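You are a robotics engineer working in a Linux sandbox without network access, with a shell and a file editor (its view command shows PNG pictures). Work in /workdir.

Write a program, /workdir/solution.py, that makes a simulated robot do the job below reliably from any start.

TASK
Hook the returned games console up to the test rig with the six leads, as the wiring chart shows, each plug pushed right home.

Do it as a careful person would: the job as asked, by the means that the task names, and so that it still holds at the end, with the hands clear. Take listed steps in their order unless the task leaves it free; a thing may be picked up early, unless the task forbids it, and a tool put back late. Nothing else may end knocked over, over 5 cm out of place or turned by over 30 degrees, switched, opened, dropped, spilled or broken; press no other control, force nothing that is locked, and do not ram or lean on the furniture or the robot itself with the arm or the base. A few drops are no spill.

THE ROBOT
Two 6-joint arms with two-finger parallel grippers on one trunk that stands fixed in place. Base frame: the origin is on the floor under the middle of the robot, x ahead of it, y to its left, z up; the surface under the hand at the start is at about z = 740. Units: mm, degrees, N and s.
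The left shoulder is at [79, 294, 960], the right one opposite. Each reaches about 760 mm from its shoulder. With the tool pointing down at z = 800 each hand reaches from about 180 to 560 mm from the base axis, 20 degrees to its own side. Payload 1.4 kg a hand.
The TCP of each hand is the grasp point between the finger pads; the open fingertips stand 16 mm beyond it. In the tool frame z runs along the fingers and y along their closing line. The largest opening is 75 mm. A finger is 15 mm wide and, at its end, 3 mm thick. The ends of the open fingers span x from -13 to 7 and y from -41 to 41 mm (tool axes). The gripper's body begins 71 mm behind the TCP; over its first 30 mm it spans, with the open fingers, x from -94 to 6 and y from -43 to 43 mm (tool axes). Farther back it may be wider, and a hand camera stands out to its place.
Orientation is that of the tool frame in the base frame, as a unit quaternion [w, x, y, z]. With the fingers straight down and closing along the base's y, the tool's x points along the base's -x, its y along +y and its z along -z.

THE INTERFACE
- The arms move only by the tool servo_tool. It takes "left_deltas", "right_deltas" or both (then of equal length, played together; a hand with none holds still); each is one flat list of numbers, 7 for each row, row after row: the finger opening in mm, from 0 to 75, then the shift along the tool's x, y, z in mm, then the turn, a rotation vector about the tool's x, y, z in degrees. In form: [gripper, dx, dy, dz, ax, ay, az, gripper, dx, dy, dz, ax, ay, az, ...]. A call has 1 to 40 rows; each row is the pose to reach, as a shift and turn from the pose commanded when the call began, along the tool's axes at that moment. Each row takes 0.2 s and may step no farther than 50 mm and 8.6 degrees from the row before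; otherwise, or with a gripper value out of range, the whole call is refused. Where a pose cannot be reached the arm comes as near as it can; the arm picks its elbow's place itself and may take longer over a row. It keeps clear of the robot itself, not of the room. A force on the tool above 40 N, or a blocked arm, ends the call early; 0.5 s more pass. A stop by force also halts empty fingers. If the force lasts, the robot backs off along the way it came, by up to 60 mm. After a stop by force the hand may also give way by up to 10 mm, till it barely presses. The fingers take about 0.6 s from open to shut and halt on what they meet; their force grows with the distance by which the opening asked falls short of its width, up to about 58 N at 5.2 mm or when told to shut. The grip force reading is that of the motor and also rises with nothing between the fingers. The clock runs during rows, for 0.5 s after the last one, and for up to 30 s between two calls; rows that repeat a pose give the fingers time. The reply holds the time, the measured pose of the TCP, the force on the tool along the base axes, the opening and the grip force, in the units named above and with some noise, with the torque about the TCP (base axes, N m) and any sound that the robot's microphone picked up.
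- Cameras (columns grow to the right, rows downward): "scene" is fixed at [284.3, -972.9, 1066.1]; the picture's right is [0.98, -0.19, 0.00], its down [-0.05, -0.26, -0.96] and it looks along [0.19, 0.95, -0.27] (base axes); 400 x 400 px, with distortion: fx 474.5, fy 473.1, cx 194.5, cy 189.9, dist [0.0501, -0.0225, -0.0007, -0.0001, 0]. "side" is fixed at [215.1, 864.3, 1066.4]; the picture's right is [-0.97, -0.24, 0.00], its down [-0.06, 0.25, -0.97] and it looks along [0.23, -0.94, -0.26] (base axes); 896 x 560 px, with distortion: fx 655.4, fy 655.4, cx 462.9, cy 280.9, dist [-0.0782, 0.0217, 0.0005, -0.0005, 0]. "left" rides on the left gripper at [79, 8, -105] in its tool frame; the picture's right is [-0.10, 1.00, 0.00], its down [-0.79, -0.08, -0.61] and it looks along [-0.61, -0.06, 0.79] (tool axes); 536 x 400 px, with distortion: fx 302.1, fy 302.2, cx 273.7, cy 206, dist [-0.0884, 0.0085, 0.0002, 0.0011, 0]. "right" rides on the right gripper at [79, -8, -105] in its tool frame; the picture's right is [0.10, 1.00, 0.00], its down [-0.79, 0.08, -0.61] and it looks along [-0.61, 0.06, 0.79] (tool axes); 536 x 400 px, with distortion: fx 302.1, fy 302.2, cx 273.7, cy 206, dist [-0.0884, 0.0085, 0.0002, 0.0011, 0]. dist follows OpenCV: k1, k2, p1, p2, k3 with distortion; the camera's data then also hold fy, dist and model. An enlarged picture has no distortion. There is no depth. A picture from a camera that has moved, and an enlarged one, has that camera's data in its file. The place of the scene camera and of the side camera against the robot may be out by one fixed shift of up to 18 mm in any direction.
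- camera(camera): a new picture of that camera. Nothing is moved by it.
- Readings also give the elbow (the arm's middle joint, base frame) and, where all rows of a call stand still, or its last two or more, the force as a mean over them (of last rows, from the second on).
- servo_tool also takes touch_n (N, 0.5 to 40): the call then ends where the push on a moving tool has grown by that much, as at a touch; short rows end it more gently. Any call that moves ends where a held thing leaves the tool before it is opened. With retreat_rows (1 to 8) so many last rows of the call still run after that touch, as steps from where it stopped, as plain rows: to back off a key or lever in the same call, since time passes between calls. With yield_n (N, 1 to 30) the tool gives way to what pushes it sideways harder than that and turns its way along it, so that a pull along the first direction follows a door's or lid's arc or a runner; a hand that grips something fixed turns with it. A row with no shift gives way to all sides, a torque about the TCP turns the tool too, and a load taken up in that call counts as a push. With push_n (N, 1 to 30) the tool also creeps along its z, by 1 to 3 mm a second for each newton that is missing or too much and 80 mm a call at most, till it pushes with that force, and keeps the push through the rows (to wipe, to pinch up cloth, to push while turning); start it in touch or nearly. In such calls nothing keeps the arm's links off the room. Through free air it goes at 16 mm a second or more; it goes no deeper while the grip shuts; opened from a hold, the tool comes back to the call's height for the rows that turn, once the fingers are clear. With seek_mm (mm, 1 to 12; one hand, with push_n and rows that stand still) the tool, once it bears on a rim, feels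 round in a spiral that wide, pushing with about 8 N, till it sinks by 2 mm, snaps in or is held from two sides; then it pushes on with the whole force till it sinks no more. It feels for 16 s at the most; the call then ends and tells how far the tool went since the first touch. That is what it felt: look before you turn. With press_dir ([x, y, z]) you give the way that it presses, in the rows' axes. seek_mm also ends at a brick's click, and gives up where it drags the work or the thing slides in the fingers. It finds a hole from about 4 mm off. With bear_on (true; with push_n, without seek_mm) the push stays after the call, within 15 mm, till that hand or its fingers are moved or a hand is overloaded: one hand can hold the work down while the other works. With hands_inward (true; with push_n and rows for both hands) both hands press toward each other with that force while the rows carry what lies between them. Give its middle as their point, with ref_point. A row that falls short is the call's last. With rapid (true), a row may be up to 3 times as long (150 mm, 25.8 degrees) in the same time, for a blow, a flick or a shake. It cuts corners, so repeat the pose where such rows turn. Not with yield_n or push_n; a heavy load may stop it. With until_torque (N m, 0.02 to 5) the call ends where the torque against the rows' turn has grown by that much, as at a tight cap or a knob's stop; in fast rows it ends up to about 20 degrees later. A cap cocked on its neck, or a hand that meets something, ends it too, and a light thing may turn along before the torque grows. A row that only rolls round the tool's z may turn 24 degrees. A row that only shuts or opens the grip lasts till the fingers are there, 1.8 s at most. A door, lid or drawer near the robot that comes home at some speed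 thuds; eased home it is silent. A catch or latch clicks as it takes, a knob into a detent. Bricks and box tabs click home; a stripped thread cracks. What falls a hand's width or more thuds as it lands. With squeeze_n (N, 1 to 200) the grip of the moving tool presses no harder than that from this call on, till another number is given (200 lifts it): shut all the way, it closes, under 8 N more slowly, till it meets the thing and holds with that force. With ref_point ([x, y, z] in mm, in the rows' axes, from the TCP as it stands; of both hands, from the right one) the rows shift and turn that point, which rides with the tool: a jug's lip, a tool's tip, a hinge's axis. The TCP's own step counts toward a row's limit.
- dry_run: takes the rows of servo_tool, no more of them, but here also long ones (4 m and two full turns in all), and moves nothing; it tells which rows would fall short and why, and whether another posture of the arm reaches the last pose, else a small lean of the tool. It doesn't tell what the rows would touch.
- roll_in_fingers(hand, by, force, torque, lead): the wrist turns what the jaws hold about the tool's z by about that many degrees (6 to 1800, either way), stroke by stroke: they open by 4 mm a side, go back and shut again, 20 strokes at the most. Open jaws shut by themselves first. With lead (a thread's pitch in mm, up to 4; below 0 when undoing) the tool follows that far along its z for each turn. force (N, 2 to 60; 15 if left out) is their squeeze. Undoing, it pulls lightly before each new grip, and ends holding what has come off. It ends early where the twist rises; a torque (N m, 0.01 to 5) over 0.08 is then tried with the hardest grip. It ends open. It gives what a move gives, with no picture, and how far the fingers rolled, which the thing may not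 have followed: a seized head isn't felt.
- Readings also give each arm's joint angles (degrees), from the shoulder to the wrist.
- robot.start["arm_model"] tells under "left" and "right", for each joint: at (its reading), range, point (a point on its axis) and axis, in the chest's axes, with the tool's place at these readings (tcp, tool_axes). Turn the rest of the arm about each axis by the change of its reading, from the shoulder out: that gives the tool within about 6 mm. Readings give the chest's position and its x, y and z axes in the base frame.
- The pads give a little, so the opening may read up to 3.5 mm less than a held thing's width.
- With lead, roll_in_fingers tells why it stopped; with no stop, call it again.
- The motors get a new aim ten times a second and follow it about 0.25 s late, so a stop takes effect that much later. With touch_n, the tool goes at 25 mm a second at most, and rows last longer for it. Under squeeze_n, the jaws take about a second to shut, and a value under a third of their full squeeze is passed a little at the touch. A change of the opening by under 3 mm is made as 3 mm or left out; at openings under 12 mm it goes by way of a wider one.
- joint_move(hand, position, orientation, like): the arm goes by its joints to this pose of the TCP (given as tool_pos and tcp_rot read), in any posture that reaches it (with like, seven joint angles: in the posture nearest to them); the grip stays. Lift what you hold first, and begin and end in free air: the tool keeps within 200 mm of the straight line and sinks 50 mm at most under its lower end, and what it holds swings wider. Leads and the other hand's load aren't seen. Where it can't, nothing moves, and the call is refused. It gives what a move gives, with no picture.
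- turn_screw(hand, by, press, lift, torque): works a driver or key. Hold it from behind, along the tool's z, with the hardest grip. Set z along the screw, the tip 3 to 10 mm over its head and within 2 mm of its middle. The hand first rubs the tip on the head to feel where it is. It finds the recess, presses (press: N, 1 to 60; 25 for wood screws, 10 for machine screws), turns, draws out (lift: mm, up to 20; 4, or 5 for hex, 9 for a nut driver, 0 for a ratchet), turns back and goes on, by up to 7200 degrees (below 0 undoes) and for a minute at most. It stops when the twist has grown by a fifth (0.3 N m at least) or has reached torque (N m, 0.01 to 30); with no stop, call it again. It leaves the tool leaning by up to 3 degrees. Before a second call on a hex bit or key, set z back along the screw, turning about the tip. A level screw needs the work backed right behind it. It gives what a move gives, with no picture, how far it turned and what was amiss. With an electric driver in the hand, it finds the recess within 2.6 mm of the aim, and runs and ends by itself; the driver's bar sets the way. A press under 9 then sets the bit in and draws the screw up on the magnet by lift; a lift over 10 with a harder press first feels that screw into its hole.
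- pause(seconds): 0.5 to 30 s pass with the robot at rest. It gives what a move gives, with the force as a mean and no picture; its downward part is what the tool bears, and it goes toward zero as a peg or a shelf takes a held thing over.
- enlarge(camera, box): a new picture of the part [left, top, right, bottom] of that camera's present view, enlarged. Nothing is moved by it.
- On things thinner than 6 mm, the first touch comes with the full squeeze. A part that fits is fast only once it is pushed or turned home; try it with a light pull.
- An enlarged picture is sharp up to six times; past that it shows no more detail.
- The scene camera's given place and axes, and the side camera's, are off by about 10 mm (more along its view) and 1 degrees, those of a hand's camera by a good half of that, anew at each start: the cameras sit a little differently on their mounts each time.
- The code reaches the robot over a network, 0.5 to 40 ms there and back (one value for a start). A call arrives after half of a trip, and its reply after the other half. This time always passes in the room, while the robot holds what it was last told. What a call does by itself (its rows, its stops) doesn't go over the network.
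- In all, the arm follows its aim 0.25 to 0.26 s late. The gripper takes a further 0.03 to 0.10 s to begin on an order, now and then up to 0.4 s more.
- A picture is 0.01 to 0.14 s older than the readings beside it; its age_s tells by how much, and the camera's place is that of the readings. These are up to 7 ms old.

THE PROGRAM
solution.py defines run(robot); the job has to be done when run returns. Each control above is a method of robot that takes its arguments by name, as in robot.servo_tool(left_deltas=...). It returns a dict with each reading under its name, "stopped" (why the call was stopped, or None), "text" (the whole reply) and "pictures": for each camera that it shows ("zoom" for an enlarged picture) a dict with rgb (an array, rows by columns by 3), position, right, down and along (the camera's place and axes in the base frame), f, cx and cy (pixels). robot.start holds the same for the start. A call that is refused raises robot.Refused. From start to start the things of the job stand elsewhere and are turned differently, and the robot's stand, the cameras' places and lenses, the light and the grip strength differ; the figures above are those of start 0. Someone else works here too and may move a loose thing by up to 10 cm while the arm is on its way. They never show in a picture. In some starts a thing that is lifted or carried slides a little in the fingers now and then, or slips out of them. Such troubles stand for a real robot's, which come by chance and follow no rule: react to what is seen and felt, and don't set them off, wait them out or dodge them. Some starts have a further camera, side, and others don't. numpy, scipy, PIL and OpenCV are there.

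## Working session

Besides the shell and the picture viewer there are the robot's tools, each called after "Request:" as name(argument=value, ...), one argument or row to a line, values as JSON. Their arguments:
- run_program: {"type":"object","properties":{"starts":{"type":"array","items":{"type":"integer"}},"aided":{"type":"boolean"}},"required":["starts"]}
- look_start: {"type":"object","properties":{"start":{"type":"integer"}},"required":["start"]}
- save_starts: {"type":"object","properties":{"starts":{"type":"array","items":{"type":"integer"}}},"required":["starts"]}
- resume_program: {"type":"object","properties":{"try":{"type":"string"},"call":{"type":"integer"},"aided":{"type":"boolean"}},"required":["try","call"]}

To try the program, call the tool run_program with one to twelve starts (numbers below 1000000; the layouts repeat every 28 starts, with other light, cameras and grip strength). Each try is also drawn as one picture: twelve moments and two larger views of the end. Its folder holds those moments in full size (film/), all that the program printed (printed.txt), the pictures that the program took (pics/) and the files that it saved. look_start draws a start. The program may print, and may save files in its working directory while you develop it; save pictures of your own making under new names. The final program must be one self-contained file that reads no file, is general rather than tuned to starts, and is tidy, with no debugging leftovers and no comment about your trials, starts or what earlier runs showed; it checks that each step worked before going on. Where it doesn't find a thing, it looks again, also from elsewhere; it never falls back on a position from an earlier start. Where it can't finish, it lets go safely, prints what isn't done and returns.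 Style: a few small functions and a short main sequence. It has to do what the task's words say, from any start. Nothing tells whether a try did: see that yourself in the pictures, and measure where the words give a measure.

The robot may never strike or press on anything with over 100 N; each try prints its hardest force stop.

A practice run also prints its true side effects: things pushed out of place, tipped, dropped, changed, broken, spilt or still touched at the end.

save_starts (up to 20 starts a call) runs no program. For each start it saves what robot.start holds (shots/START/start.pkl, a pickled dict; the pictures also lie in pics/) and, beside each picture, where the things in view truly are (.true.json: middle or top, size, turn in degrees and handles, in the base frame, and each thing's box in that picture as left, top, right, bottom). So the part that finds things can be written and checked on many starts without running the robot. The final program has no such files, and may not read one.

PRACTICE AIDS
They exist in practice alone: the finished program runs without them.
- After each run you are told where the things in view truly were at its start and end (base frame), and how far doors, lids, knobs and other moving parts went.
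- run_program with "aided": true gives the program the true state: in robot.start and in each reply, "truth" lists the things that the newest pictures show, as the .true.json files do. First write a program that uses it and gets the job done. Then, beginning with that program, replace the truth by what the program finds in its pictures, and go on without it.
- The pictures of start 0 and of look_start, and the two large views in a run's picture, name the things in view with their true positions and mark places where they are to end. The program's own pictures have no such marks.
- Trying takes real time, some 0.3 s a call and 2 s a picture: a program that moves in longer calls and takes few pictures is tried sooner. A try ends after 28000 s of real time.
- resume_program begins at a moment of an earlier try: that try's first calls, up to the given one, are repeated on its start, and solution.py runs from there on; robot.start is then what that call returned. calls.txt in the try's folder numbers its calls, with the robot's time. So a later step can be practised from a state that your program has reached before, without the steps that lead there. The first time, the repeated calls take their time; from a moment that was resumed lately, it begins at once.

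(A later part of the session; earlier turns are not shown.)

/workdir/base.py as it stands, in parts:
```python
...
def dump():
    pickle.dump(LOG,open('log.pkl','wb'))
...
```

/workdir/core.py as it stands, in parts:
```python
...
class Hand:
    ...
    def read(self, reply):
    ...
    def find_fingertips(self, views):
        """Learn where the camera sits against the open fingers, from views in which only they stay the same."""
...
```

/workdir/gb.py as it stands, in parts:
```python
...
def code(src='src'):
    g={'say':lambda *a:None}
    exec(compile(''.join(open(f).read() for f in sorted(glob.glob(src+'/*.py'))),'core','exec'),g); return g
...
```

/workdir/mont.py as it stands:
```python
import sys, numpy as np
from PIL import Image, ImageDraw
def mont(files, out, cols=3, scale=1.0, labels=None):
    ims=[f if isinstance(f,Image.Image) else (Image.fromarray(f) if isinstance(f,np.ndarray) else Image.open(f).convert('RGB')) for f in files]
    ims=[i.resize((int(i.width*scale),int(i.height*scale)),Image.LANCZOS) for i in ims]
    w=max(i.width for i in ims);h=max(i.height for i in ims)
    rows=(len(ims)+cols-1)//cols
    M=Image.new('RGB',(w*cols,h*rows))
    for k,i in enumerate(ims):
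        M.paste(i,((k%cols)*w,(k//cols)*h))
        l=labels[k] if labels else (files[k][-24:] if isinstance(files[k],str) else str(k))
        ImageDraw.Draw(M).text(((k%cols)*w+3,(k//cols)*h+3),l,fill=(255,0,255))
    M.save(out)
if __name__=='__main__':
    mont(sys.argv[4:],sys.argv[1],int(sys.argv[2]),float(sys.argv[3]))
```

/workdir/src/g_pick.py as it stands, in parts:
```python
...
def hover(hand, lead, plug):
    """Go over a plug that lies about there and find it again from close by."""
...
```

```bash
cd /workdir && cat src/h_dock* src/z_main*; cat mk.sh; ls
```

```text
# ---------------------------------------------------------------- plugging in

FAR, NEAR, STEADY = (24, (12, 12, 8, 1.5, 1.5, 3)), (8, (4, 4, 4, 0.7, 0.7, 0.7)), (4, (1.5, 1.5, 1.5, 0.3, 0.3, 0.3))
ASKEW = 24, (20, 20, 15, 4, 4, 5)
SLID = (5, 0.2, 1.5, 2.5, 4, 0.3), steps(range(-13, 14), pitches=range(-15, 16, 3))
TURNED = (1, 0.2, 0.7, 1.5, 3, 0.3), steps(pitches=range(-12, 13, 2))
MAYBE_IN, SURELY_IN, WELL_IN = 0.4, 1.6, 4  # depths of a tip in its hole; at the last the plug stays there by itself
PRESSED = {"console": (16, (8, 3, 2, 0.4, 0.6, 2)), "rig": (12, (4, 3, 2, 0.4, 0.6, 0.6))}


class Dock:
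    """A socket and the hand that serves it.  Places are those of the held plug's tip in the socket's frame.

    The motors read the tool's turn wrongly by some degrees.  The face's seen turn tells by how much, so turns are
    reckoned from it, while shifts go along the base's axes, to which the boxes stand square.
    """

    def __init__(self, hand, socket):
        self.hand, self.socket, self.lead = hand, socket, socket.lead
        self.held, self.rest, self.home, self.tilt, self.roll = None, None, False, TILT, 0

    @property
    def origin(self):
        return self.hand.faces[self.socket.face] + (0, self.socket.y, 0)

    @property
    def turn(self):
        return self.hand.turns[self.socket.face]

    def plan(self):
        """Lean the hand as much as the arm needs to reach the socket: sideways for a round tip, else forward."""
        for k in range(3):
            self.tilt, self.roll = (TILT, -13 * k * self.hand.sign) if len(self.lead.hole) == 1 else (TILT + 5 * k, 0)
            self.held = np.linalg.inv(hold_on(self.lead, tilt=self.tilt))
            if self.hand.can_reach(self.tool_for((self.lead.tip + 25, 0, 0))):
                break
        say('  plan', self.socket.label, self.tilt, self.roll)  # DEV

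    def tip(self):
        return self.held @ pose((self.lead.tip, 0, -self.lead.glow))

    def tool_for(self, place, angles=(0, 0, 0)):
        square = pose(place, np.add(angles, (self.roll, 0, 0))) @ np.linalg.inv(self.tip())
        tool = self.turn @ square
        tool[:3, 3] = self.origin + square[:3, 3]
        return tool

    def where(self):
        square = self.turn.T @ self.hand.tool
        square[:3, 3] = self.hand.tool[:3, 3] - self.origin
        return (square @ self.tip())[:3, 3]

    def frame(self, view):
        """Where the socket appears in a view."""
        return pose(view.tool[:3, 3]) @ self.turn @ pose(self.origin - view.tool[:3, 3])

    def see(self, reach, spread, least=4, view=None):
        """Look at the face again.  Tells whether enough of its marks were seen."""
        if view is None:
            view = self.hand.look()
            view.hide(apply(view.tool @ self.held, body_corners(self.lead, 0.5)))
        seen, count = fit_socket(view, self.socket, self.frame(view), spread, reach)
        say('  face', offset(self.frame(view), seen), count)  # DEV
        if count >= least:
            note_face(self.hand, view, self.socket, seen)
        return count >= least

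    def line_up(self, place, within, tries):
        self.hand.line_up(self.tool_for(place), (18, 0, 0), within, tries)

    def aim(self, place, force=0.0, angles=(0, 0, 0)):
        return self.hand.aim_for(self.tool_for(place, angles), (force, 0, 0), self.tip()[:3, 3])

    def see_held(self, *searches):
        """Find how the plug sits between the pads, by the first of these searches that fits well."""
        hand, held, least = self.hand, self.held, 0.4
        check(grips(hand, self.lead), "the plug has slipped")
        view = hand.look(apply(hand.tool @ held, (-10, 0, 0)), 30)
        for search in searches:
            plug, share = fit_plug(view, self.lead, view.tool @ held, *search, hand.bench, held=True)
            say('  held', offset(view.tool @ held, plug), share, 'w', hand.opening - self.lead.body[1])  # DEV
            if share > least:
                self.held, least = np.linalg.solve(view.tool, plug), share + 0.15
            if share > 0.6:
                break

    def back_off(self):
        self.hand.send(self.aim((-12, *self.where()[1:])), speed=120)


def inspect(dock):
    """Look at the socket with the open hand.  Gives the depth to which a plug's tip is in it, or None if it's empty."""
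    hand, lead, face = dock.hand, dock.lead, dock.socket.face
    for x, y in ((-65, 0), (-85, -30), (-85, 30)):
        view = look_from(hand, dock.origin + (x, y, 68), TILT)
        if dock.see(24, (15, 15, 12, 2, 2, 3), 12, view) or dock.see(12, (5, 5, 5, 1, 1, 1.5), 6, view):
            view = hand.look(dock.origin - (12, 0, 0), 55)
            dock.see(*STEADY, view=view)
            hole = match_mark(view, dock.frame(view), dock.socket, marks(dock.socket)[0], 4, 0.3)
            if hole and hole[2] > 0.92:
                say('  INSPECT', dock.socket.label, dock.home, 'empty', hole[2])  # DEV
                return None
            home = dock.frame(view) @ pose(turn=(dock.roll, 0, 0))
            plug, share = fit_plug(view, lead, home, (8, 1.2, 1, 2 + abs(dock.roll), 0.8, 2),
                                   steps(range(2 - lead.tip, 2), range(-2, 3), range(-2, 3)), hand.bench)
            say('  INSPECT', dock.socket.label, dock.home, offset(home, plug), share, 'hole', hole and round(float(hole[2]), 2))  # DEV
            if share > 0.63:
                return lead.tip + offset(home, plug)[0]
        elif y == 0 and not dock.home:
            find_face(hand, face, hand.faces[face])
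    say('  INSPECT', dock.socket.label, dock.home, 'UNKNOWN')  # DEV
    return lead.tip if dock.home else None


def approach(dock):
    """Bring the lifted plug before its socket, turning it only when well off the boxes."""
    hand, ahead = dock.hand, dock.tool_for((-60, 0, 50))
    hand.send(pose((min(0, ahead[0, 3] - hand.aim[0, 3]), 0, 0)) @ hand.aim, ahead)
    dock.line_up((-35, 0, 28), 3, 4)
    dock.see_held(SLID)
    check(dock.see(*FAR, least=7) or dock.see(*NEAR, least=6) or dock.see(*ASKEW, least=8), "the socket isn't to be seen")
    dock.line_up((-16, 0, 16), 2, 2)
    dock.see(*NEAR)


def come_to(dock, place, within):
    """Line the tip up at a place as the camera sees it."""
    for _ in range(4):
        dock.line_up(place, within, 4)
        if not dock.see(*STEADY):
            dock.see(*NEAR)
        say('  at', dock.where(), truth_near(dock))  # DEV
        if np.linalg.norm((dock.where() - place)[1:]) < 1.3 * within:
            break


def feel_face(dock):
    """Touch the face over the socket, to learn how far along the camera's line of sight the tip is."""
    come_to(dock, (-10, 0, 8), 1)
    dock.hand.send(dock.aim((2, 0, 8)), dock.aim((3.5, 0, 8), 3), speed=15, wait=1)
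    dock.see(*NEAR)
    say('  TOUCH', dock.lead.name, dock.where(), truth_near(dock))  # DEV
    sight = apply(np.linalg.inv(dock.held), dock.hand.mount[:3, 3]) * (1, 0, 1)
    dock.held = dock.held @ pose(-dock.where()[0] * sight / sight[0])
    dock.see_held(TURNED, SLID)
    dock.back_off()


def is_in(dock, depth):
    return dock.where()[0] > depth and np.linalg.norm(dock.where()[1:]) < 3.4


def enter(dock, y, z):
    """Set the tip to the hole with this offset and press lightly."""
    come_to(dock, (-6, y, z), 0.5)
    stroke = [dock.aim((x, y, z)) for x in np.linspace(-6, 0.5, 5)]
    dock.hand.send(*stroke[1:], *(dock.aim((0.5 + force / 5, y, z), force) for force in range(1, 11)), wait=1,
                   may_stop=True)
    dock.see(*PRESSED[dock.socket.face])
    dock.see_held(TURNED, SLID)
    say('  PECK', (y, z), dock.where(), truth_near(dock))  # DEV


def shove(dock, force, rock):
    """Push for a second while rocking the plug about its tip."""
    place = dock.where() + (3, 0, 0)
    aims = [dock.aim(place, max(5, share * force), swing * rock)
            for share, swing in ((0.55, 1), (1, 1), (1, 0.3), (1, -0.6), (1, -1), (0.55, -0.5), (0, 0))]
    dock.hand.send(*aims, speed=740, may_stop=True)


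def push_home(dock):
    """Push ever harder till the plug snaps in, or has come out of the hole."""
    hand = dock.hand
    for force in (15, 21, 27, 33, 39):
        depth = MAYBE_IN if force == 15 else SURELY_IN
        for rock in (2 + force / 25) * np.eye(3):
            shove(dock, force, rock)
            if hand.stopped:
                dock.see(*PRESSED[dock.socket.face])
            say('  shove', force, rock.argmax(), dock.where(), hand.snapped, truth_near(dock))  # DEV
            if hand.snapped or not is_in(dock, depth):
                break
        dock.see(*PRESSED[dock.socket.face])
        say('  PUSH', force, dock.where(), hand.snapped, truth_near(dock))  # DEV
        if hand.snapped or not is_in(dock, SURELY_IN):
            break
        dock.see_held(TURNED, SLID)


def plug_in(dock):
    """Bring the held plug to its socket and push it till it snaps home or stands well in."""
    hand, pushes = dock.hand, 0
    approach(dock)
    for y, z in ((0, 0), (0, 0), (0, 1.4), (0, -1.2), (1.2, 0), (-1.2, 0)):
        if y == z == 0:
            feel_face(dock)
        enter(dock, y, z)
        if is_in(dock, MAYBE_IN) and not hand.snapped:
            push_home(dock)
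            pushes += 1
        if hand.snapped or pushes == 3 or is_in(dock, WELL_IN):
            break
        dock.back_off()


def push_again(dock, depth):
    """Grip a plug that stands part way in its socket afresh, and push it home."""
    hand, lead = dock.hand, dock.lead
    dock.plan()
    hand.grip = lead.body[1] + 16
    dock.line_up((depth - 10, 0, 35), 2, 2)
    dock.see(*NEAR)
    come_to(dock, (depth, 0, 0), 0.8)
    hand.send(hand.aim, grip=0, wait=3)
    check(grips(hand, lead), "the plug isn't squarely between the fingers")
    push_home(dock)


def serve(dock, work, *arguments):
    """Work on a plug and note whether it snapped home.  One that won't stay in its socket is laid back on the bench."""
    hand = dock.hand
    hand.snapped = False
    with suppress(Setback):
        work(dock, *arguments)
    hand.relax()
    dock.home = hand.snapped
    say('  DONE', dock.home, dock.where())  # DEV
    if not dock.home and not is_in(dock, WELL_IN) and hand.grip == 0 and hand.opening > 3:
        put_back(hand, dock.rest)


def truth_near(dock):  # DEV
    found = plugs_true(dock.hand.robot.last, dock.lead.name)  # DEV
    return [np.r_[c, (y + 180) % 360 - 180, t or 0] for c, y, t in found if np.linalg.norm(c - dock.hand.tool[:3, 3]) < 60]  # DEV


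# ---------------------------------------------------------------- the job

Job = namedtuple("Job", "hand lead docks taken")  # taken: points on the bench that the other leads take up


def ports(job):
    return [dock.origin for dock in job.docks if dock.home]


def first_end_first(job, ends):
    """A lead's ends in their order: the console's first, unless that leaves much slack or the other out of reach."""
    inner, outer = sorted(ends, key=lambda plug: plug[1, 3] * job.hand.sign)
    spans = [np.linalg.norm(dock.origin - (70, 0, 0) - other[:3, 3]) for dock, other in zip(job.docks, (outer, inner))]
    dragged = outer @ pose((min(0, job.lead.cable - spans[0]), 0, 0))
    handy = job.hand.strain(dragged @ hold_on(job.lead)) < 8
    say('  ends', spans, job.hand.strain(dragged @ hold_on(job.lead)), job.hand.strain(outer @ hold_on(job.lead)))  # DEV
    return [inner, outer] if handy and spans[0] + 120 > spans[1] else [outer, inner]


def find_plug(job, attempt):
    """Go over one of the lead's loose plugs and give its pose."""
    plugs = loose_plugs(job.hand, survey(job.hand, (0, 20, -20)[attempt % 3]), job.lead, ports(job))
    if plugs and not ports(job):
        ends = first_end_first(job, both_ends(job.lead, plugs))
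        plugs = ends + [plug for plug in plugs if not any(plug is end for end in ends)]
    for plug in plugs[:4]:
        with suppress(Setback):
            say('  try', job.lead.name, plug[:2, 3], heading(plug))  # DEV
            return hover(job.hand, job.lead, plug)
    raise Setback("no loose plug is to be seen")


def freer_place(job, plug):
    """A pose near a plug's where it would lie handier for the arm and clearer of the boxes and the other cables.

    A rolled plug is to go well forward, to draw out the bends of its cable that keep it so.
    """
    def worth(shift):
        place, forward = pose(shift) @ level(plug), shift @ plug[:3, 0]
        room = room_before_boxes(hand, apply(place, body_corners(lead, tip=lead.tip))).min()
        tug = sum(np.linalg.norm(spot + shift - port) - max(np.linalg.norm(spot - port), 0.9 * lead.cable)
                  for port in ports(job))
        return (min(clearance(job.taken, spot + shift), 32) + 2 * min(room, 28 + roll) - 3 * max(0, tug)
                - 2 * max(-5, hand.strain(place @ hold_on(lead)))
                - 0.15 * np.linalg.norm(shift) + 0.25 * min(0, forward) + roll / 150 * forward)

    hand, lead, spot, roll = job.hand, job.lead, grip_spot(job.lead, plug), min(abs(marked_roll(plug)), 50)
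    shifts = [far * pose(turn=(0, 0, way))[:3, 0] for far in (25, 40, 55, 75) for way in range(0, 360, 30)]
    return pose(max(shifts, key=worth)) @ level(plug)


def pull_clear(job, plug, attempt=0):
    """Draw a plug to a freer place by its cable and roll it flat on the way; one on edge either way round by turns."""
    hand, lead, plug = job.hand, job.lead, hover(job.hand, job.lead, plug)
    back = 12 if marked_roll(plug) else (12, 22, 32)[attempt % 3]
    if abs(roll_of(plug)) > 60 and attempt % 3 == 1:
        plug = plug @ pose(turn=(180, 0, 0))
    (hold, room), place = plan_pinch(hand, lead, plug, back), freer_place(job, plug)
    check(hold is not None, "the plug is out of reach")
    say('  PULL', lead.name, grip_spot(lead, plug)[:2], grip_spot(lead, place)[:2], clearance(job.taken, grip_spot(lead, plug)), clearance(job.taken, grip_spot(lead, place)), hand.strain(plug @ hold_on(lead)), hand.strain(place @ hold_on(lead)))  # DEV
    close_on(hand, lead, plug, hold, room, 18, 20)
    goal = laid_flat(hand, hand.aim, plug, place)
    hand.send(pose((0, 0, 16)) @ hand.aim, pose((0, 0, 16)) @ goal, pose((0, 0, 4)) @ goal, speed=60)


def fill(job, attempt):
    """Take a loose plug to an empty socket; where that fails, leave it ready for another try."""
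    hand, plug = job.hand, find_plug(job, attempt)
    dock = [dock for dock in job.docks if not dock.home][-1 if plug[1, 0] * hand.sign > 0 else 0]
    say('==', job.lead.name, dock.socket.label, plug[:2, 3], heading(plug))  # DEV
    dock.plan()
    try:
        dock.held = pick_up(hand, job.lead, plug, dock.tilt)
    except Crowded:
        say('CROWDED', sys.exc_info()[1])  # DEV
        let_go(hand)
        return pull_clear(job, plug, attempt)
    dock.rest = laid_flat(hand, pose((0, 0, -75)) @ hand.aim, plug, level(plug))
    serve(dock, plug_in)


def tend(job, attempt):
    """Look at a lead's two sockets and do the next thing that they need.  Tells whether both plugs were home."""
    for dock in job.docks:
        depth = inspect(dock)
        dock.home = dock.home and depth is not None
        if depth is not None and not dock.home and dock.rest is not None:
            say('== again', dock.socket.label, depth)  # DEV
            serve(dock, push_again, depth)
            return False
    if all(dock.home for dock in job.docks):
        return True
    fill(job, attempt)
    return False


def connect(job, attempts):
    """Work on a lead till both of its plugs are seen home.  Tells whether they already were."""
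    for attempt in attempts:
        with suppress(Setback):
            if tend(job, attempt):
                break
        let_go(job.hand)
    park(job.hand)
    return attempt == attempts[0]


def look_round(hands):
    """Learn how the cameras sit and find the boxes with each hand.  Gives the plugs that were seen of each lead."""
    guess, ends = np.array([535, -60, BENCH + SOCKET_HEIGHT]), {}
    for hand in hands.values():
        park(hand)
    for hand in hands.values():
        hand.find_fingertips([look_from(hand, (380, hand.sign * y, 880), -5) for y in (330, 200, 70)])
        check(find_face(hand, "rig", guess), "the rig isn't to be seen")
        guess = hand.faces["rig"]
        check(find_face(hand, "console", guess - (10, 0, 0)), "the console isn't to be seen")
        views = survey(hand)
        ends |= {lead: both_ends(lead, loose_plugs(hand, views, lead)) for lead in LEADS if lead.hand == hand.side}
        park(hand)
    return ends


def bow(one, other):
    """Points that a lead takes up when it's plugged into these two docks: its cable's bow, and room by its plugs."""
    half, turn = (one.origin - other.origin)[1] / 2, np.linspace(0, np.pi, 50)
    deep = np.sqrt(max(0, 2 * ((one.lead.cable + 6) / np.pi) ** 2 - half ** 2))
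    cable = (one.origin + other.origin)[:2] / 2 + np.c_[-40 - deep * np.sin(turn), half * np.cos(turn)]
    return [*cable, *(dock.origin[:2] + (x, y) for dock in (one, other) for x in (-55, -35, -15) for y in (-14, 0, 14))]


def lane(ends):
    """Points along a lead that lies stretched out between these ends."""
    return np.linspace(ends[0][:2, 3], ends[1][:2, 3], 50) if ends else np.zeros((50, 2))


def hindrance(first, later, ends):
    """How much it hampers the work to plug in the first pair of docks before the later one."""
    def crowding(lead, taken, room):
        return sum(max(0, room - clearance(taken, grip_spot(lead, plug))) ** 2 for plug in ends[lead])

    lead, taken, cable = later[0].lead, bow(*first), lane(ends[later[0].lead])
    detours = [sum(np.linalg.norm(dock.origin[:2] - (40, 0) - point) for dock in later) - lead.cable
               for point in taken if clearance(cable, point) < 7]
    inward = 0 < later[0].socket.y / first[0].socket.y < 1
    return (crowding(lead, taken, 40) + 8 * crowding(first[0].lead, cable, first[0].lead.body[1] / 2 + 16)
            + 0.1 * (max([40] + detours) - 40) ** 2 + 120 * inward)


def plan_jobs(docks, ends):
    """The leads in the order that keeps each clearest of the other cables, and else from the middle outward."""
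    pairs = {lead: [dock for dock in docks if dock.lead is lead] for lead in LEADS}
    costs = {(a, b): hindrance(pairs[a], pairs[b], ends) for a, b in itertools.permutations(LEADS, 2)}
    order = min(itertools.permutations(LEADS), key=lambda leads: sum(map(costs.get, itertools.combinations(leads, 2))))
    say('order', [lead.name for lead in order], [(a.name, b.name, int(costs[a, b])) for a, b in itertools.combinations(order, 2) if costs[a, b] > 150])  # DEV
    return [Job(pairs[lead][0].hand, lead, pairs[lead], [point for first in order[:k] for point in bow(*pairs[first])])
            for k, lead in enumerate(order)]


def make_room(job, ends):
    """Draw this lead's plugs aside where an earlier lead's cable would come to lie over them."""
    covered = [plug for plug in ends[job.lead] if clearance(job.taken, grip_spot(job.lead, plug)) < 18]
    job.taken.extend(point for lead in LEADS if lead is not job.lead for point in lane(ends[lead]))
    for plug in covered:
        with suppress(Setback):
            say('== room', job.lead.name, plug[:2, 3])  # DEV
            pull_clear(job, plug)
        let_go(job.hand)
        park(job.hand)


def run(robot):
    hands = {side: Hand(robot, side) for side in ("left", "right")}
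    docks = [Dock(hands[socket.lead.hand], socket) for socket in SOCKETS]
    with suppress(Setback):
        ends = look_round(hands)
        jobs = plan_jobs(docks, ends)
        for job in jobs:
            make_room(job, ends)
        for first in range(0, 24, 6):
            untouched = [connect(job, range(first, first + 6)) for job in jobs]
            say('seated', sum(dock.home for dock in docks))  # DEV
            if all(untouched):
                break
    for dock in docks:
        if not dock.home:
            print(f"Not done: the {dock.lead.name} plug isn't home in {dock.socket.label}.")
cat src/[a-y]_*.py > core.py
if [ "$1" = final ]; then cat core.py src/z_main.py | grep -v '# DEV$' > solution.py; exit; fi
cat core.py ${1:-src/z_main.py} harness.py > solution.py
if [ -n "$2" ]; then echo "REPLAY=('/workdir/runs/$2',$3)" >> solution.py; fi
python3 -m py_compile solution.py
__pycache__
a5.py
ba.py
ba2.py
base.py
core.py
dbg.py
ds.py
ds2.py
ds3.py
ds4.py
ds5.py
dv.py
e1.py
e10.py
e11.py
e12.py
e13.py
e14.py
e14b.py
e15.py
e16.py
e2.py
e3.py
e4.py
e5.py
e6.py
e7.py
e8.py
e8_base.py
e9.py
ed.py
ev.sh
gb.py
grab
grab.py
harness.py
lg.py
lg.sh
lint.py
lv.sh
mk.sh
mkt.sh
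mkx.sh
mont.py
o1.py
o2.py
o3.py
ov.py
pics
pv.py
rp.py
runs
sh.py
shots
sm.py
sol029.py
sol034.py
solution.py
src
src_old1
src_old2
src_old3
src_old4
src_old5
src_old6
src_old7
start0
sv.py
t1.py
t10.py
t11.py
t12.py
t13.py
t14.py
t15.py
t16.py
t17.py
t18.py
t19.py
t2.py
t20.py
t21.py
t22.py
t23.py
t24.py
t25.py
t26.py
t27.py
t28.py
t29.py
t3.py
t30.py
t31.py
t32.py
t33.py
t34.py
t35.py
t36.py
t37.py
t38.py
t39.py
t3a.py
t4.py
t40.py
t41.py
t42.py
t43.py
t44.py
t45.py
t46.py
t47.py
t48.py
t49.py
t5.py
t50.py
t51.py
t52.py
t53.py
t54.py
t55.py
t56.py
t57.py
t58.py
t59.py
t6.py
t60.py
t61.py
t62.py
t63.py
t64.py
t65.py
t66.py
t67.py
t68.py
t69.py
t7.py
t70.py
t71.py
t72.py
t73.py
t74.py
t75.py
t76.py
t77.py
t78.py
t8.py
t9.py
tmp
tr.py
vw.py
x1.py
x2.sh
x_common.py
```

```bash
cd /workdir && cat lv.sh harness.py; sh lv.sh 37 45 797 940 | cut -c1-170 | head -120
```

```text
# lv.sh run start from to [exclude] [width]
awk -F'[][ ]' -v a=$3 -v b=$4 '$2>=a && $2<=b' runs/$(printf %03d $1)_start$2/log.txt | grep -vE "${5:-line |face | at |shove}" | sed -E 's/ [0-9]+s\]/]/; s/\[\[/T[/; s/\]\)\]/]/; s/, +/ /g; s/\.([] ])/\1/g; s/stopped in //; s/; the commanded.*//' | cut -c1-${6:-105}


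# ================================================================ dev harness
import sys, pickle, copy, traceback, time as _time
np.set_printoptions(precision=1, suppress=True, linewidth=200)
def _pack(r):
    r = dict(r); r['pictures'] = {k: dict(p, rgb=cv2.imencode('.png', p['rgb'], [cv2.IMWRITE_PNG_COMPRESSION, 1])[1].tobytes()) for k, p in r.get('pictures', {}).items()}
    return r
def _unpack(r):
    r = dict(r); r['pictures'] = {k: dict(p, rgb=cv2.imdecode(np.frombuffer(p['rgb'], np.uint8), 1)) for k, p in r.get('pictures', {}).items()}
    return r
def load_rec(path):
    out = []
    import glob
    for name in sorted(glob.glob(path + '/rec_*.pkl')):
        with open(name, 'rb') as f:
            while True:
                try: out.append(pickle.load(f))
                except EOFError: break
    return out
class EndOfRecord(BaseException): pass
class FakeRefused(Exception): pass
BUDGET = 1700
class Proxy:
    def __init__(self, robot, replay=None, save=True):
        self.r = robot; self.n = 0; self.i = 0; self.old = []; self.truth = {}; self.info = {}; self.t = 0
        self.Refused = robot.Refused if robot else FakeRefused
        self.f = open('rec_000.pkl', 'wb') if save else None; self.part = 0
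        if replay:
            rec = load_rec(replay[0]); self.old = [e for e in rec[1:] if e[0] <= replay[1]]; first = rec[0]; self.start = _unpack(first[3])
        else:
            self.start = robot.start; first = (0, 'start', {}, _pack(robot.start))
        self.put(first)
    def put(self, e):
        if self.f:
            pickle.dump(e, self.f); self.f.flush()
            if self.f.tell() > 25e6: self.f.close(); self.part += 1; self.f = open('rec_%03d.pkl' % self.part, 'wb')
    def __getattr__(self, name):
        def call(**kw):
            if self.i < len(self.old):
                e = self.old[self.i]; self.i += 1; self.n = e[0]
                assert e[1] == name, ('replay differs', e[0], e[1], name)
                self.put(e)
                if isinstance(e[3], str): raise self.Refused(e[3])
                r = _unpack(e[3])
            else:
                if self.r is None: raise EndOfRecord()
                self.n += 1
                if self.n > BUDGET: say('seated? budget'); raise SystemExit
                try: r = getattr(self.r, name)(**kw)
                except self.Refused as x:
                    self.put((self.n, name, kw, str(x))); print('REFUSED', name, x); raise
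                self.put((self.n, name, kw, _pack(r)))
            self.last = r; self.t = r.get('time', self.t)
            return r
        return call
    @property
    def live(self): return self.i >= len(self.old)
_main = run
PX = None
def say(*a):
    print('[%d %.0fs]' % (PX.n, PX.t), *[round(float(x), 2) if isinstance(x, (float, np.floating)) else x for x in a])
def plugs_true(reply, name):
    t = reply.get('truth'); t = t['things'] if isinstance(t, dict) else t or []
    return [(np.array(x['centre']), x.get('yaw', 0) + 90, x.get('tilt')) for x in t if x['name'] == name + ' plug']
def run(robot):
    global PX
    PX = Proxy(robot, globals().get('REPLAY'))
    try: _main(PX)
    except SystemExit: pass
    except Exception: print(traceback.format_exc())
_say = say
_LOG = []
def say(*a):
    line = '[%d %.0fs] ' % (PX.n, PX.t) + ' '.join(str(round(float(x), 2)) if isinstance(x, (float, np.floating)) else str(x) for x in a)
    line = ' '.join(line.replace('array(', '').replace('np.float64', '').split()).replace('[ ', '[')
    _LOG.append(line)
    if PX.f:
        with open('log.txt', 'a') as f: f.write(line + '\n')
    if not PX.f and globals().get('LOUD') or 'seated' in line: print(line)

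class suppress:
    def __init__(self, kind): self.kind = kind
    def __enter__(self): pass
    def __exit__(self, t, v, tb):
        if t and issubclass(t, self.kind):
            say('FAILED', tb.tb_frame.f_code.co_name, v); return True
[797] plug [362.8 -81.5 747.9] -83.06 -1 [-3.3 1.2 -1 -1.1 0.8 -0.1] 1.0
[797] == black DC IN [362.8 -81.5] -83.06
[797] plan DC IN 25 0
[797] hold -4 (0 0 25) 144.25
[799] plug [364.3 -79.7 748.8] -83.07 -2 [-1.5 1.7 0.9 -0.6 -0.1 -0 ] 0.98
[800] down -7 0.89 5.13 room 144.25
[801] down 5 0.58 11.03 room 144.25
[801] CROWDED something is in the fingers' way
[802] hold -4 (0 0 25) 144.25
[805] rolled 0.7 [-7.8 0.5 7.3 3 2.9 -2.2] 0.6
[805] plug [363.6 -85.1 745.7] -78.44 0 [-3.9 1.1 -0.8 0.6 0.6 1.6] 0.7
[805] tail 1.0 4
[805] hold -4 (0 0 25) 147.96
[807] rolled 0.63 [-5.5 -0.7 4.8 -4.3 2.4 -3.1] 0.7
[807] plug [363.7 -82 747.7] -78.58 2 [-3.1 0.7 1.9 2.2 1.3 -0.2] 0.63
[807] hold 22 (0 0 25) 158.39
[807] PULL black [358.5 -56.5] [383.5 -56.5] 4.06 29.03 -65.1 -63.81
[811] rolled 0.62 [-10.1 -0.5 4.7 -3.3 1 -3 ] 0.78
[811] plug [361.8 -74.1 752.9] -81.59 -3 [-8.2 -0.1 5 -6 -1 -3 ] 0.78
[812] down -7 -3.79 -1.13 room 158.39
[813] down 5 -3.6 -4.53 room 158.39
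[814] down 9 -3.49 -4.73 room 158.39
[815] width -9.1
[815] flat 2 1.0 0.76
[821] INSPECT DC IN False empty 0.97
[824] INSPECT DC OUT True [0.2 -0 -0.7 -0.1 0.4 0.6] 0.91 hole None
[836] black [(1.64 383 -71 -80) (1.1 392 205 80) (1.04 380 90 80) (0.74 523 2 85)]
[836] try black [383.7 -71.9] -80.0
[836] hold -4 (0 0 25) 127.54
[839] rolled 0.59 [0.5 -0.1 -0.7 -9 -1.5 0 ] 0.75
[839] plug [393 -83.9 744.5] -65.63 -6 [-1.9 -1.9 -2 -6.7 -3.4 -0.8] 0.59
[839] tail 0.0 4
[839] FAILED find_plug what lies there isn't the plug
[839] try black [392.8 205.8] 80.0
[839] hold -4 (0 0 25) 114.55
[842] rolled 0.29 [0.6 1.3 0.8 -22.5 -1.5 3.8] 0.45
[842] plug [408.7 217.8 746.8] -116.19 -2 [-6.4 8.1 0.3 -2.3 -0.6 13.8] 0.29
[842] FAILED find_plug no plug is seen there
[842] try black [380.8 90.5] 80.0
[842] hold -4 (0 -12 25) 124.61
[845] rolled 0.36 [1.2 -0 0.8 10.4 0.1 -0.5] 0.42
[845] plug [368.6 113.9 747 ] -91.65 5 [9.3 0.5 0.5 5.7 1.4 13.3] 0.36
[845] FAILED find_plug no plug is seen there
[845] try black [523.2 2.6] 85.0
[845] hold 12 (-18 180 25) 5.37
[848] rolled 0.62 [1 0.8 2 1.4 -0.3 -0.6] 0.62
[848] plug [524 -8.3 748 ] 88.13 1 [-10.9 -1.7 1.5 1.3 -0.3 3.1] 0.62
[848] tail 0.0 0
[848] FAILED find_plug what lies there isn't the plug
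[848] FAILED connect no loose plug is to be seen
[851] INSPECT DC IN False empty 0.97
[854] INSPECT DC OUT True [0.3 -0.1 -0.8 -0.3 0.4 -0.1] 0.83 hole None
[866] black [(1.47 395 -79 -64) (0.86 378 103 80) (0.71 396 210 80) (0.71 523 8 89)]
[866] try black [395.5 -79.3] -65.0
[866] hold -4 (0 0 25) 118.12
[869] plug [393.9 -80.2 748.8] -65.17 0 [-6.8 0.5 2.3 -0.4 -0.1 -0.2] 0.89
[869] tail 0.0 4
[869] FAILED find_plug what lies there isn't the plug
[869] try black [378.5 103.4] 80.0
[869] hold -4 (0 -12 25) 126.56
[872] rolled 0.59 [-13.1 4.2 12.5 -26.9 -0.1 -1 ] 0.6
[872] plug [373 95.1 743.4] 94.03 -1 [0.9 10.4 -3.1 -1.7 -0.5 9 ] 0.59
[872] tail -0.03 4
[872] FAILED find_plug what lies there isn't the plug
[872] try black [396.1 210 ] 80.0
[872] hold -4 (0 0 25) 110.86
[875] rolled 0.32 [2.6 0.4 -9.2 -2 0.3 0.8] 0.31
[875] plug [387.8 195 743.8] 78.8 0 [-1.8 1.9 -2.7 0.3 -1.6 -6.2] 0.32
[875] FAILED find_plug no plug is seen there
[875] try black [523.5 8.1] 90.0
[875] hold 12 (-18 180 25) 0.01
[878] rolled 0.57 [1.4 4 8.6 -9.3 2.1 -0.7] 0.66
[878] plug [521.7 -9.1 747.9] 88.96 -3 [-17.2 1.8 1.4 -3.1 1.3 -1 ] 0.57
[878] tail 0.0 0
[878] FAILED find_plug what lies there isn't the plug
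[878] FAILED connect no loose plug is to be seen
[881] INSPECT DC IN False empty 0.97
[884] INSPECT DC OUT True [0.5 -0.2 -0.9 -1 0.4 -0.3] 0.9 hole None
[896] black [(1.14 392 -71 -69) (0.92 392 203 80) (0.66 524 3 85) (0.56 373 97 80)]
[896] try black [392.4 -71.4] -70.0
[896] hold -4 (0 0 25) 120.32
[899] plug [394.4 -83.5 747.7] -65.81 -3 [-2 -0.3 1.2 -3.3 -2.3 -0.9] 0.97
[899] tail 0.0 4
[899] FAILED find_plug what lies there isn't the plug
[899] try black [392.4 203.6] 80.0
[899] hold -4 (0 0 25) 114.45
[902] rolled 0.47 [11 0.8 -2.9 6.4 0.8 0.9] 0.46
[902] plug [399.7 218.3 746.8] 65.71 5 [15.7 -4.6 0.3 5.5 -2.2 -14.2] 0.47
[902] tail -0.72 0
[902] FAILED find_plug what lies there isn't the plug
[902] try black [524.9 3.4] 85.0
[902] hold 12 (-18 180 25) 2.0
[905] rolled 0.53 [4.4 2.4 2.5 -14.9 -2.7 2.2] 0.72
[905] plug [522.1 -10 747.6] 89.04 0 [-13.5 1.6 1.1 -0 -0.2 4 ] 0.53
[905] tail 0.0 0
[905] FAILED find_plug what lies there isn't the plug
[905] try black [374 97.1] 80.0
[905] hold -4 (0 -12 25) 130.96
[908] rolled 0.39 [-6.6 -0.6 -0.4 -13.9 1.8 0 ] 0.36
[908] plug [378.8 157.5 746.2] -110.96 5 [-20.2 5.1 -0.3 5.2 -2.4 -0.8] 0.39
[908] FAILED find_plug no plug is seen there
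[908] FAILED connect no loose plug is to be seen
[911] INSPECT DC IN False empty 0.97
[914] INSPECT DC OUT True [0.2 0 -0.7 0.2 0.4 0.6] 0.9 hole None
[926] black [(1.51 383 -71 -80) (1.12 385 100 80) (1.04 375 49 -80) (1.02 394 208 80)]
[926] try black [383.7 -72 ] -80.0
[926] hold -4 (0 0 25) 127.48
[929] plug [393.8 -81 748.2] -65.15 -1 [-4.1 -0.3 1.7 -1.5 -1.1 -0.2] 0.96
[929] tail 0.0 4
[929] FAILED find_plug what lies there isn't the plug
[929] try black [385.6 101 ] 80.0
[929] hold -4 (0 -12 25) 119.45
[932] rolled 0.55 [-7.1 4.4 13.9 -29.8 1 -0 ] 0.65
[932] plug [371.8 91.4 744.9] 93.34 2 [-11.9 12 -1.6 2.6 0.3 13.3] 0.55
[932] tail -0.19 0
[932] FAILED find_plug what lies there isn't the plug
[932] try black [375.7 49.3] -80.0
[932] hold -4 (0 0 25) 131.31
[935] rolled 0.62 [9.4 0.6 3 -8.9 2.9 0.1] 0.72
[935] plug [374.4 33.4 746.3] 87.91 -3 [8.9 -4 -0.2 -3.6 2 -12 ] 0.62
```

```bash
cd /workdir && cat pv.py; python3 pv.py 3 0.9 37.45:797,838,839,868,869,899
```

```text
"""pv.py cols scale run.start:calls : raw pictures from the record"""
import numpy as np, cv2
exec(open('harness.py').read().split('class EndOfRecord')[0])
import sys
from mont import mont
ims=[];lab=[]
for a in sys.argv[3:]:
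    run,calls=a.split(':'); r,s=run.split('.'); rec=load_rec(f'runs/{int(r):03d}_start{s}')
    for n in eval(calls+','):
        while not (isinstance(rec[n][3],dict) and rec[n][1] in('camera','enlarge')): n-=1
        p=list(_unpack(rec[n][3])['pictures'].values())[0]; im=(255*(p['rgb']/255)**.8).astype(np.uint8)
        ims.append(cv2.resize(im,(536,400),interpolation=cv2.INTER_AREA)[::-1,::-1].copy()); lab.append(f'{run}:{n}')
mont(ims,'tmp/a.png',int(sys.argv[1]),float(sys.argv[2]),lab)
```

View /workdir/tmp/a.png

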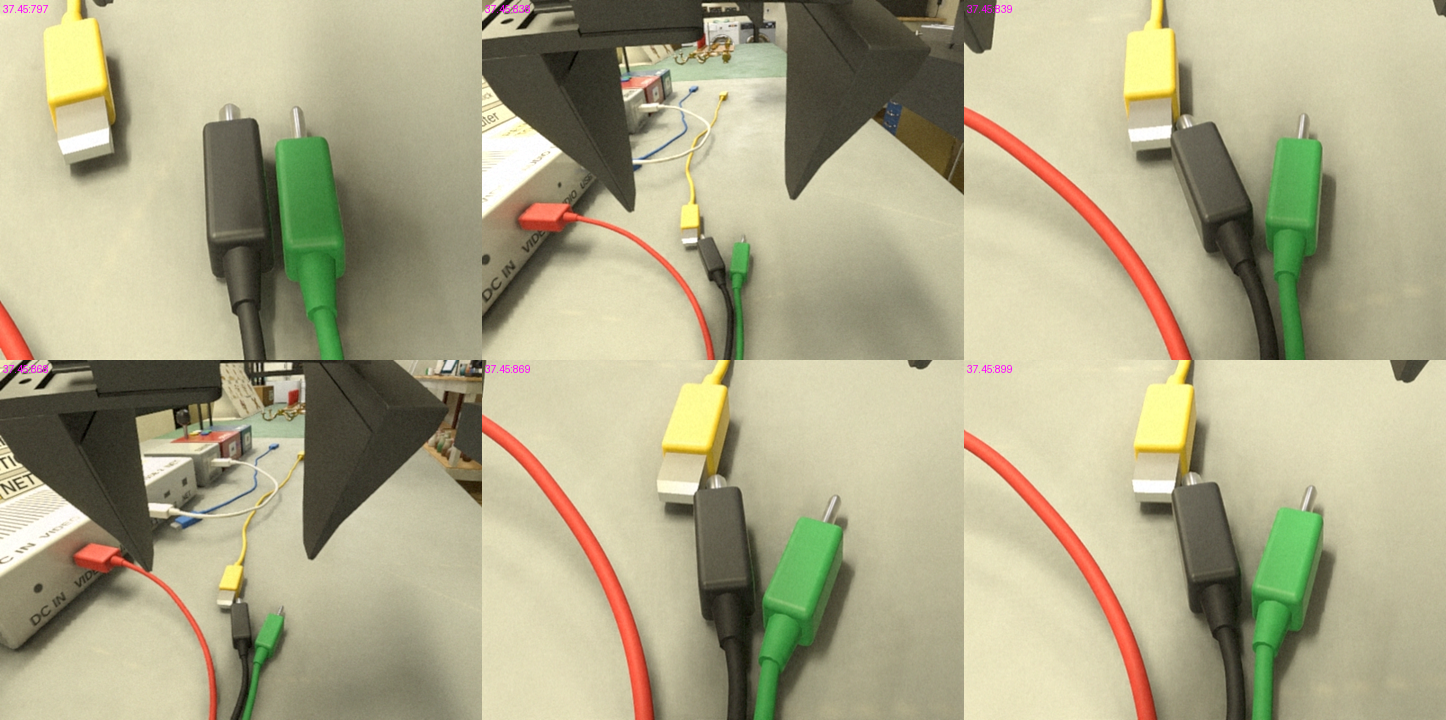

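```bash
cd /workdir && cat t65.py; echo ----; cat gb.py; echo ---; cat rp.py; ls grab | sed 's/.*\.//' | sort | uniq -c; ls runs | cut -d_ -f1 | sort | uniq -c; df -h . | tail -1
```

```text
"""collect every see_held call of runs: view, lead, prior, spread, tries, truth"""
import sys,pickle,os,numpy as np,cv2
from rp import replay
for d in sys.argv[1:]:
    run=os.path.basename(d); out=[]
    def hook(g):
        V=g['View']; init=V.__init__
        def __init__(self,p): init(self,p); self.raw=p['rgb']
        V.__init__=__init__
        sh=g['see_held']; fp=g['fit_plug']; last={}
        def fit_plug(view,*a): last['v']=view; r=fp(view,*a); last['r']=r; return r
        g['fit_plug']=fit_plug
        D=g['Dock']; plan=D.plan
        def plan2(self): last['dock']=self; return plan(self)
        D.plan=plan2
        def see_held(hand,lead,held,spread,tries):
            r=sh(hand,lead,held,spread,tries); v=last['v']; dock=last['dock']
            tr=[t for t in g['plugs_true'](g['PX'].last,lead.name) if np.linalg.norm(t[0]-hand.tool[:3,3])<60]
            out.append(dict(n=g['PX'].n,lead=lead.name,label=dock.socket.label,held=held,spread=spread,tries=tries,result=r,share=last['r'][1],bench=hand.bench,truth=tr,turn=dock.turn.copy(),origin=dock.origin.copy(),tool=hand.tool.copy(),opening=hand.opening,
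              view=dict(rgb=cv2.imencode('.png',v.raw)[1],camera=v.camera.copy(),focus=v.focus,centre=v.centre,dist=v.dist,clear=cv2.imencode('.png',v.clear)[1],tool=v.tool)))
            return r
        g['see_held']=see_held
    try: replay(run,10**9,hook,path='sol034.py')
    except Exception as e: print(run,'ERR',repr(e))
    pickle.dump(out,open(f'grab/{run}.held','wb')); print(run,len(out),flush=True)
----
import pickle, numpy as np, cv2, glob, sys
from mont import mont
np.set_printoptions(precision=1, suppress=True, linewidth=200)
def code(src='src'):
    g={'say':lambda *a:None}
    exec(compile(''.join(open(f).read() for f in sorted(glob.glob(src+'/*.py'))),'core','exec'),g); return g
def load(s,run=29): return pickle.load(open(f'grab/{run:03d}_start{s}.pkl','rb'))
def mkview(g,v):
    V=g['View'].__new__(g['View']); V.raw=cv2.imdecode(v['rgb'],1); V.rgb=cv2.GaussianBlur(V.raw.astype(np.float32),(0,0),0.6)
    V.camera=v['camera'].copy(); V.focus=v['focus']; V.centre=v['centre']; V.dist=v['dist']; V.clear=cv2.imdecode(v['clear'],0); V.tool=v['tool']; return V
def lead(g,name): return [l for l in g['LEADS'] if l.name==name][0]
E=[(0,1),(0,2),(0,4),(1,3),(1,5),(2,3),(2,6),(3,7),(4,5),(4,6),(5,7),(6,7)]
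def draw(g,V,L,poses,cols=((255,255,0),(255,0,255),(0,255,255),(0,255,0),(255,128,0)),flip=True):
    im=np.ascontiguousarray((255*(V.raw/255)**.8).astype(np.uint8))
    for T,c in zip(poses,cols*9):
        p=V.pixel(g['apply'](T,g['body_corners'](L)))
        for a,b in E: cv2.line(im,tuple(np.int32(p[a]*16)),tuple(np.int32(p[b]*16)),c,1,cv2.LINE_AA,4)
        q=V.pixel(g['apply'](T,[(0,0,0),(L.tip,0,0)])); cv2.line(im,tuple(np.int32(q[0]*16)),tuple(np.int32(q[1]*16)),c,1,cv2.LINE_AA,4)
    im=cv2.resize(im,(536,400),interpolation=cv2.INTER_AREA)
    return im[::-1,::-1].copy() if flip else im
---
"""offline replay: python3 rp.py run_dir [upto]; executes solution.py on the record with hooks drawing into IMS"""
import sys, os, numpy as np
def replay(run_dir, upto=10**9, hook=None, path='solution.py', **over):
    g={'__name__':'sol'}; exec(compile(open(path).read(),path,'exec'),g)
    px=g['Proxy'](None,('/workdir/runs/'+run_dir,upto),save=False); g['PX']=px; g.update(over)
    if hook: hook(g)
    try: g['_main'](px)
    except g['EndOfRecord']: pass
    return g
      9 face
     11 held
     36 look
     13 pkl
     12 truth
      1 003
      1 004
      1 005
      1 006
      2 007
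      1 008
      1 009
      2 010
      1 011
      1 012
      1 013
      1 014
      1 015
      2 016
      1 017
     12 018
      2 019
      2 020
      2 021
      4 022
      1 023
      4 024
      2 025
      2 026
      3 027
     12 028
     12 029
      1 030
      1 031
      1 032
      1 033
     12 034
     12 035
      2 036
     12 037
/dev/vda        252G   16G   66G  19% /
```

```bash
cd /workdir && cat > rv.py <<'EOF'
"""views straight from a record: R=Rec(g,run); R.view(n), R.hand(n), R.log"""
import numpy as np, cv2, pickle, re, types
H={'np':np,'cv2':cv2}
exec(open('harness.py').read().split('class EndOfRecord')[0],H)
class Rec:
    def __init__(s,g,run):
        s.g=g; s.run=run; s.rec={e[0]:e for e in H['load_rec']('runs/'+run)}
        robot=types.SimpleNamespace(start=H['_unpack'](s.rec[0][3]))
        s.hands={k:g['Hand'](robot,k) for k in('left','right')}
        for k,h in s.hands.items():
            ns=[n for n,e in s.rec.items() if e[1]=='camera' and e[2]['camera']==k][:3]
            h.find_fingertips([s.view(n) for n in ns])
        s.log=[(int(l[1:].split()[0]),l.split('] ',1)[1].strip()) for l in open(f'runs/{run}/log.txt') if l.startswith('[')]
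    def hand(s,n):
        h=s.hands[s.rec[n][2]['camera']]
        m=n-1
        while not(isinstance(s.rec[m][3],dict) and s.rec[m][1] in('servo_tool','joint_move','start') and h.side+'_tool_pos' in s.rec[m][3]): m-=1
        h.read(s.rec[m][3]); return h
    def view(s,n):
        h=s.hand(n); p=list(H['_unpack'](s.rec[n][3])['pictures'].values())[0]; v=h.view(p); v.raw=p['rgb']; return v
    def truth(s,n,name):
        t=s.rec[n][3].get('truth'); t=t['things'] if isinstance(t,dict) else t or []
        return [(np.array(x['centre']),x.get('yaw',0)+90,x.get('tilt')) for x in t if x['name']==name+' plug']
def nums(t): return [float(x) for x in re.findall(r'-?\d+\.?\d*(?:e-?\d+)?',t)]
def pack(v): return dict(rgb=cv2.imencode('.png',v.raw)[1],camera=v.camera.copy(),focus=v.focus,centre=v.centre,dist=v.dist,clear=cv2.imencode('.png',v.clear)[1],tool=v.tool)
EOF
cat > t79.py <<'EOF'
"""collect hover views"""
import sys,glob,os,pickle
from gb import *; from rv import *
g=code(); out=[]
for d in sorted(glob.glob('runs/034*')+glob.glob('runs/037*')+glob.glob('runs/029*')):
    R=Rec(g,os.path.basename(d)); name=None
    for i,(n,t) in enumerate(R.log):
        if t.startswith(('try ','== room')): name=[w for w in t.split() if w in('black','red','green','white','blue','yellow')][0]
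        if t.startswith('tail'):
            p=nums(R.log[i-1][1]); v=R.view(n)
            out.append(dict(run=R.run,n=n,lead=name,plug=g['pose'](p[:3],(0,0,p[3])),roll=p[4],share=p[-1],tail=nums(t)[0],near=nums(t)[1],view=pack(v),wide=pack(R.view(n-1)),bench=R.hand(n).bench,truth=R.truth(n,name)))
    print(R.run,len(out),flush=True)
pickle.dump(out,open('grab/hover.set','wb'))
EOF
time python3 t79.py 2>&1 | tail -5
```

```text
037_start50 637
037_start54 656
037_start55 671
037_start63 683
037_start65 701
real	0m48.243s
user	0m42.967s
sys	0m4.102s
```

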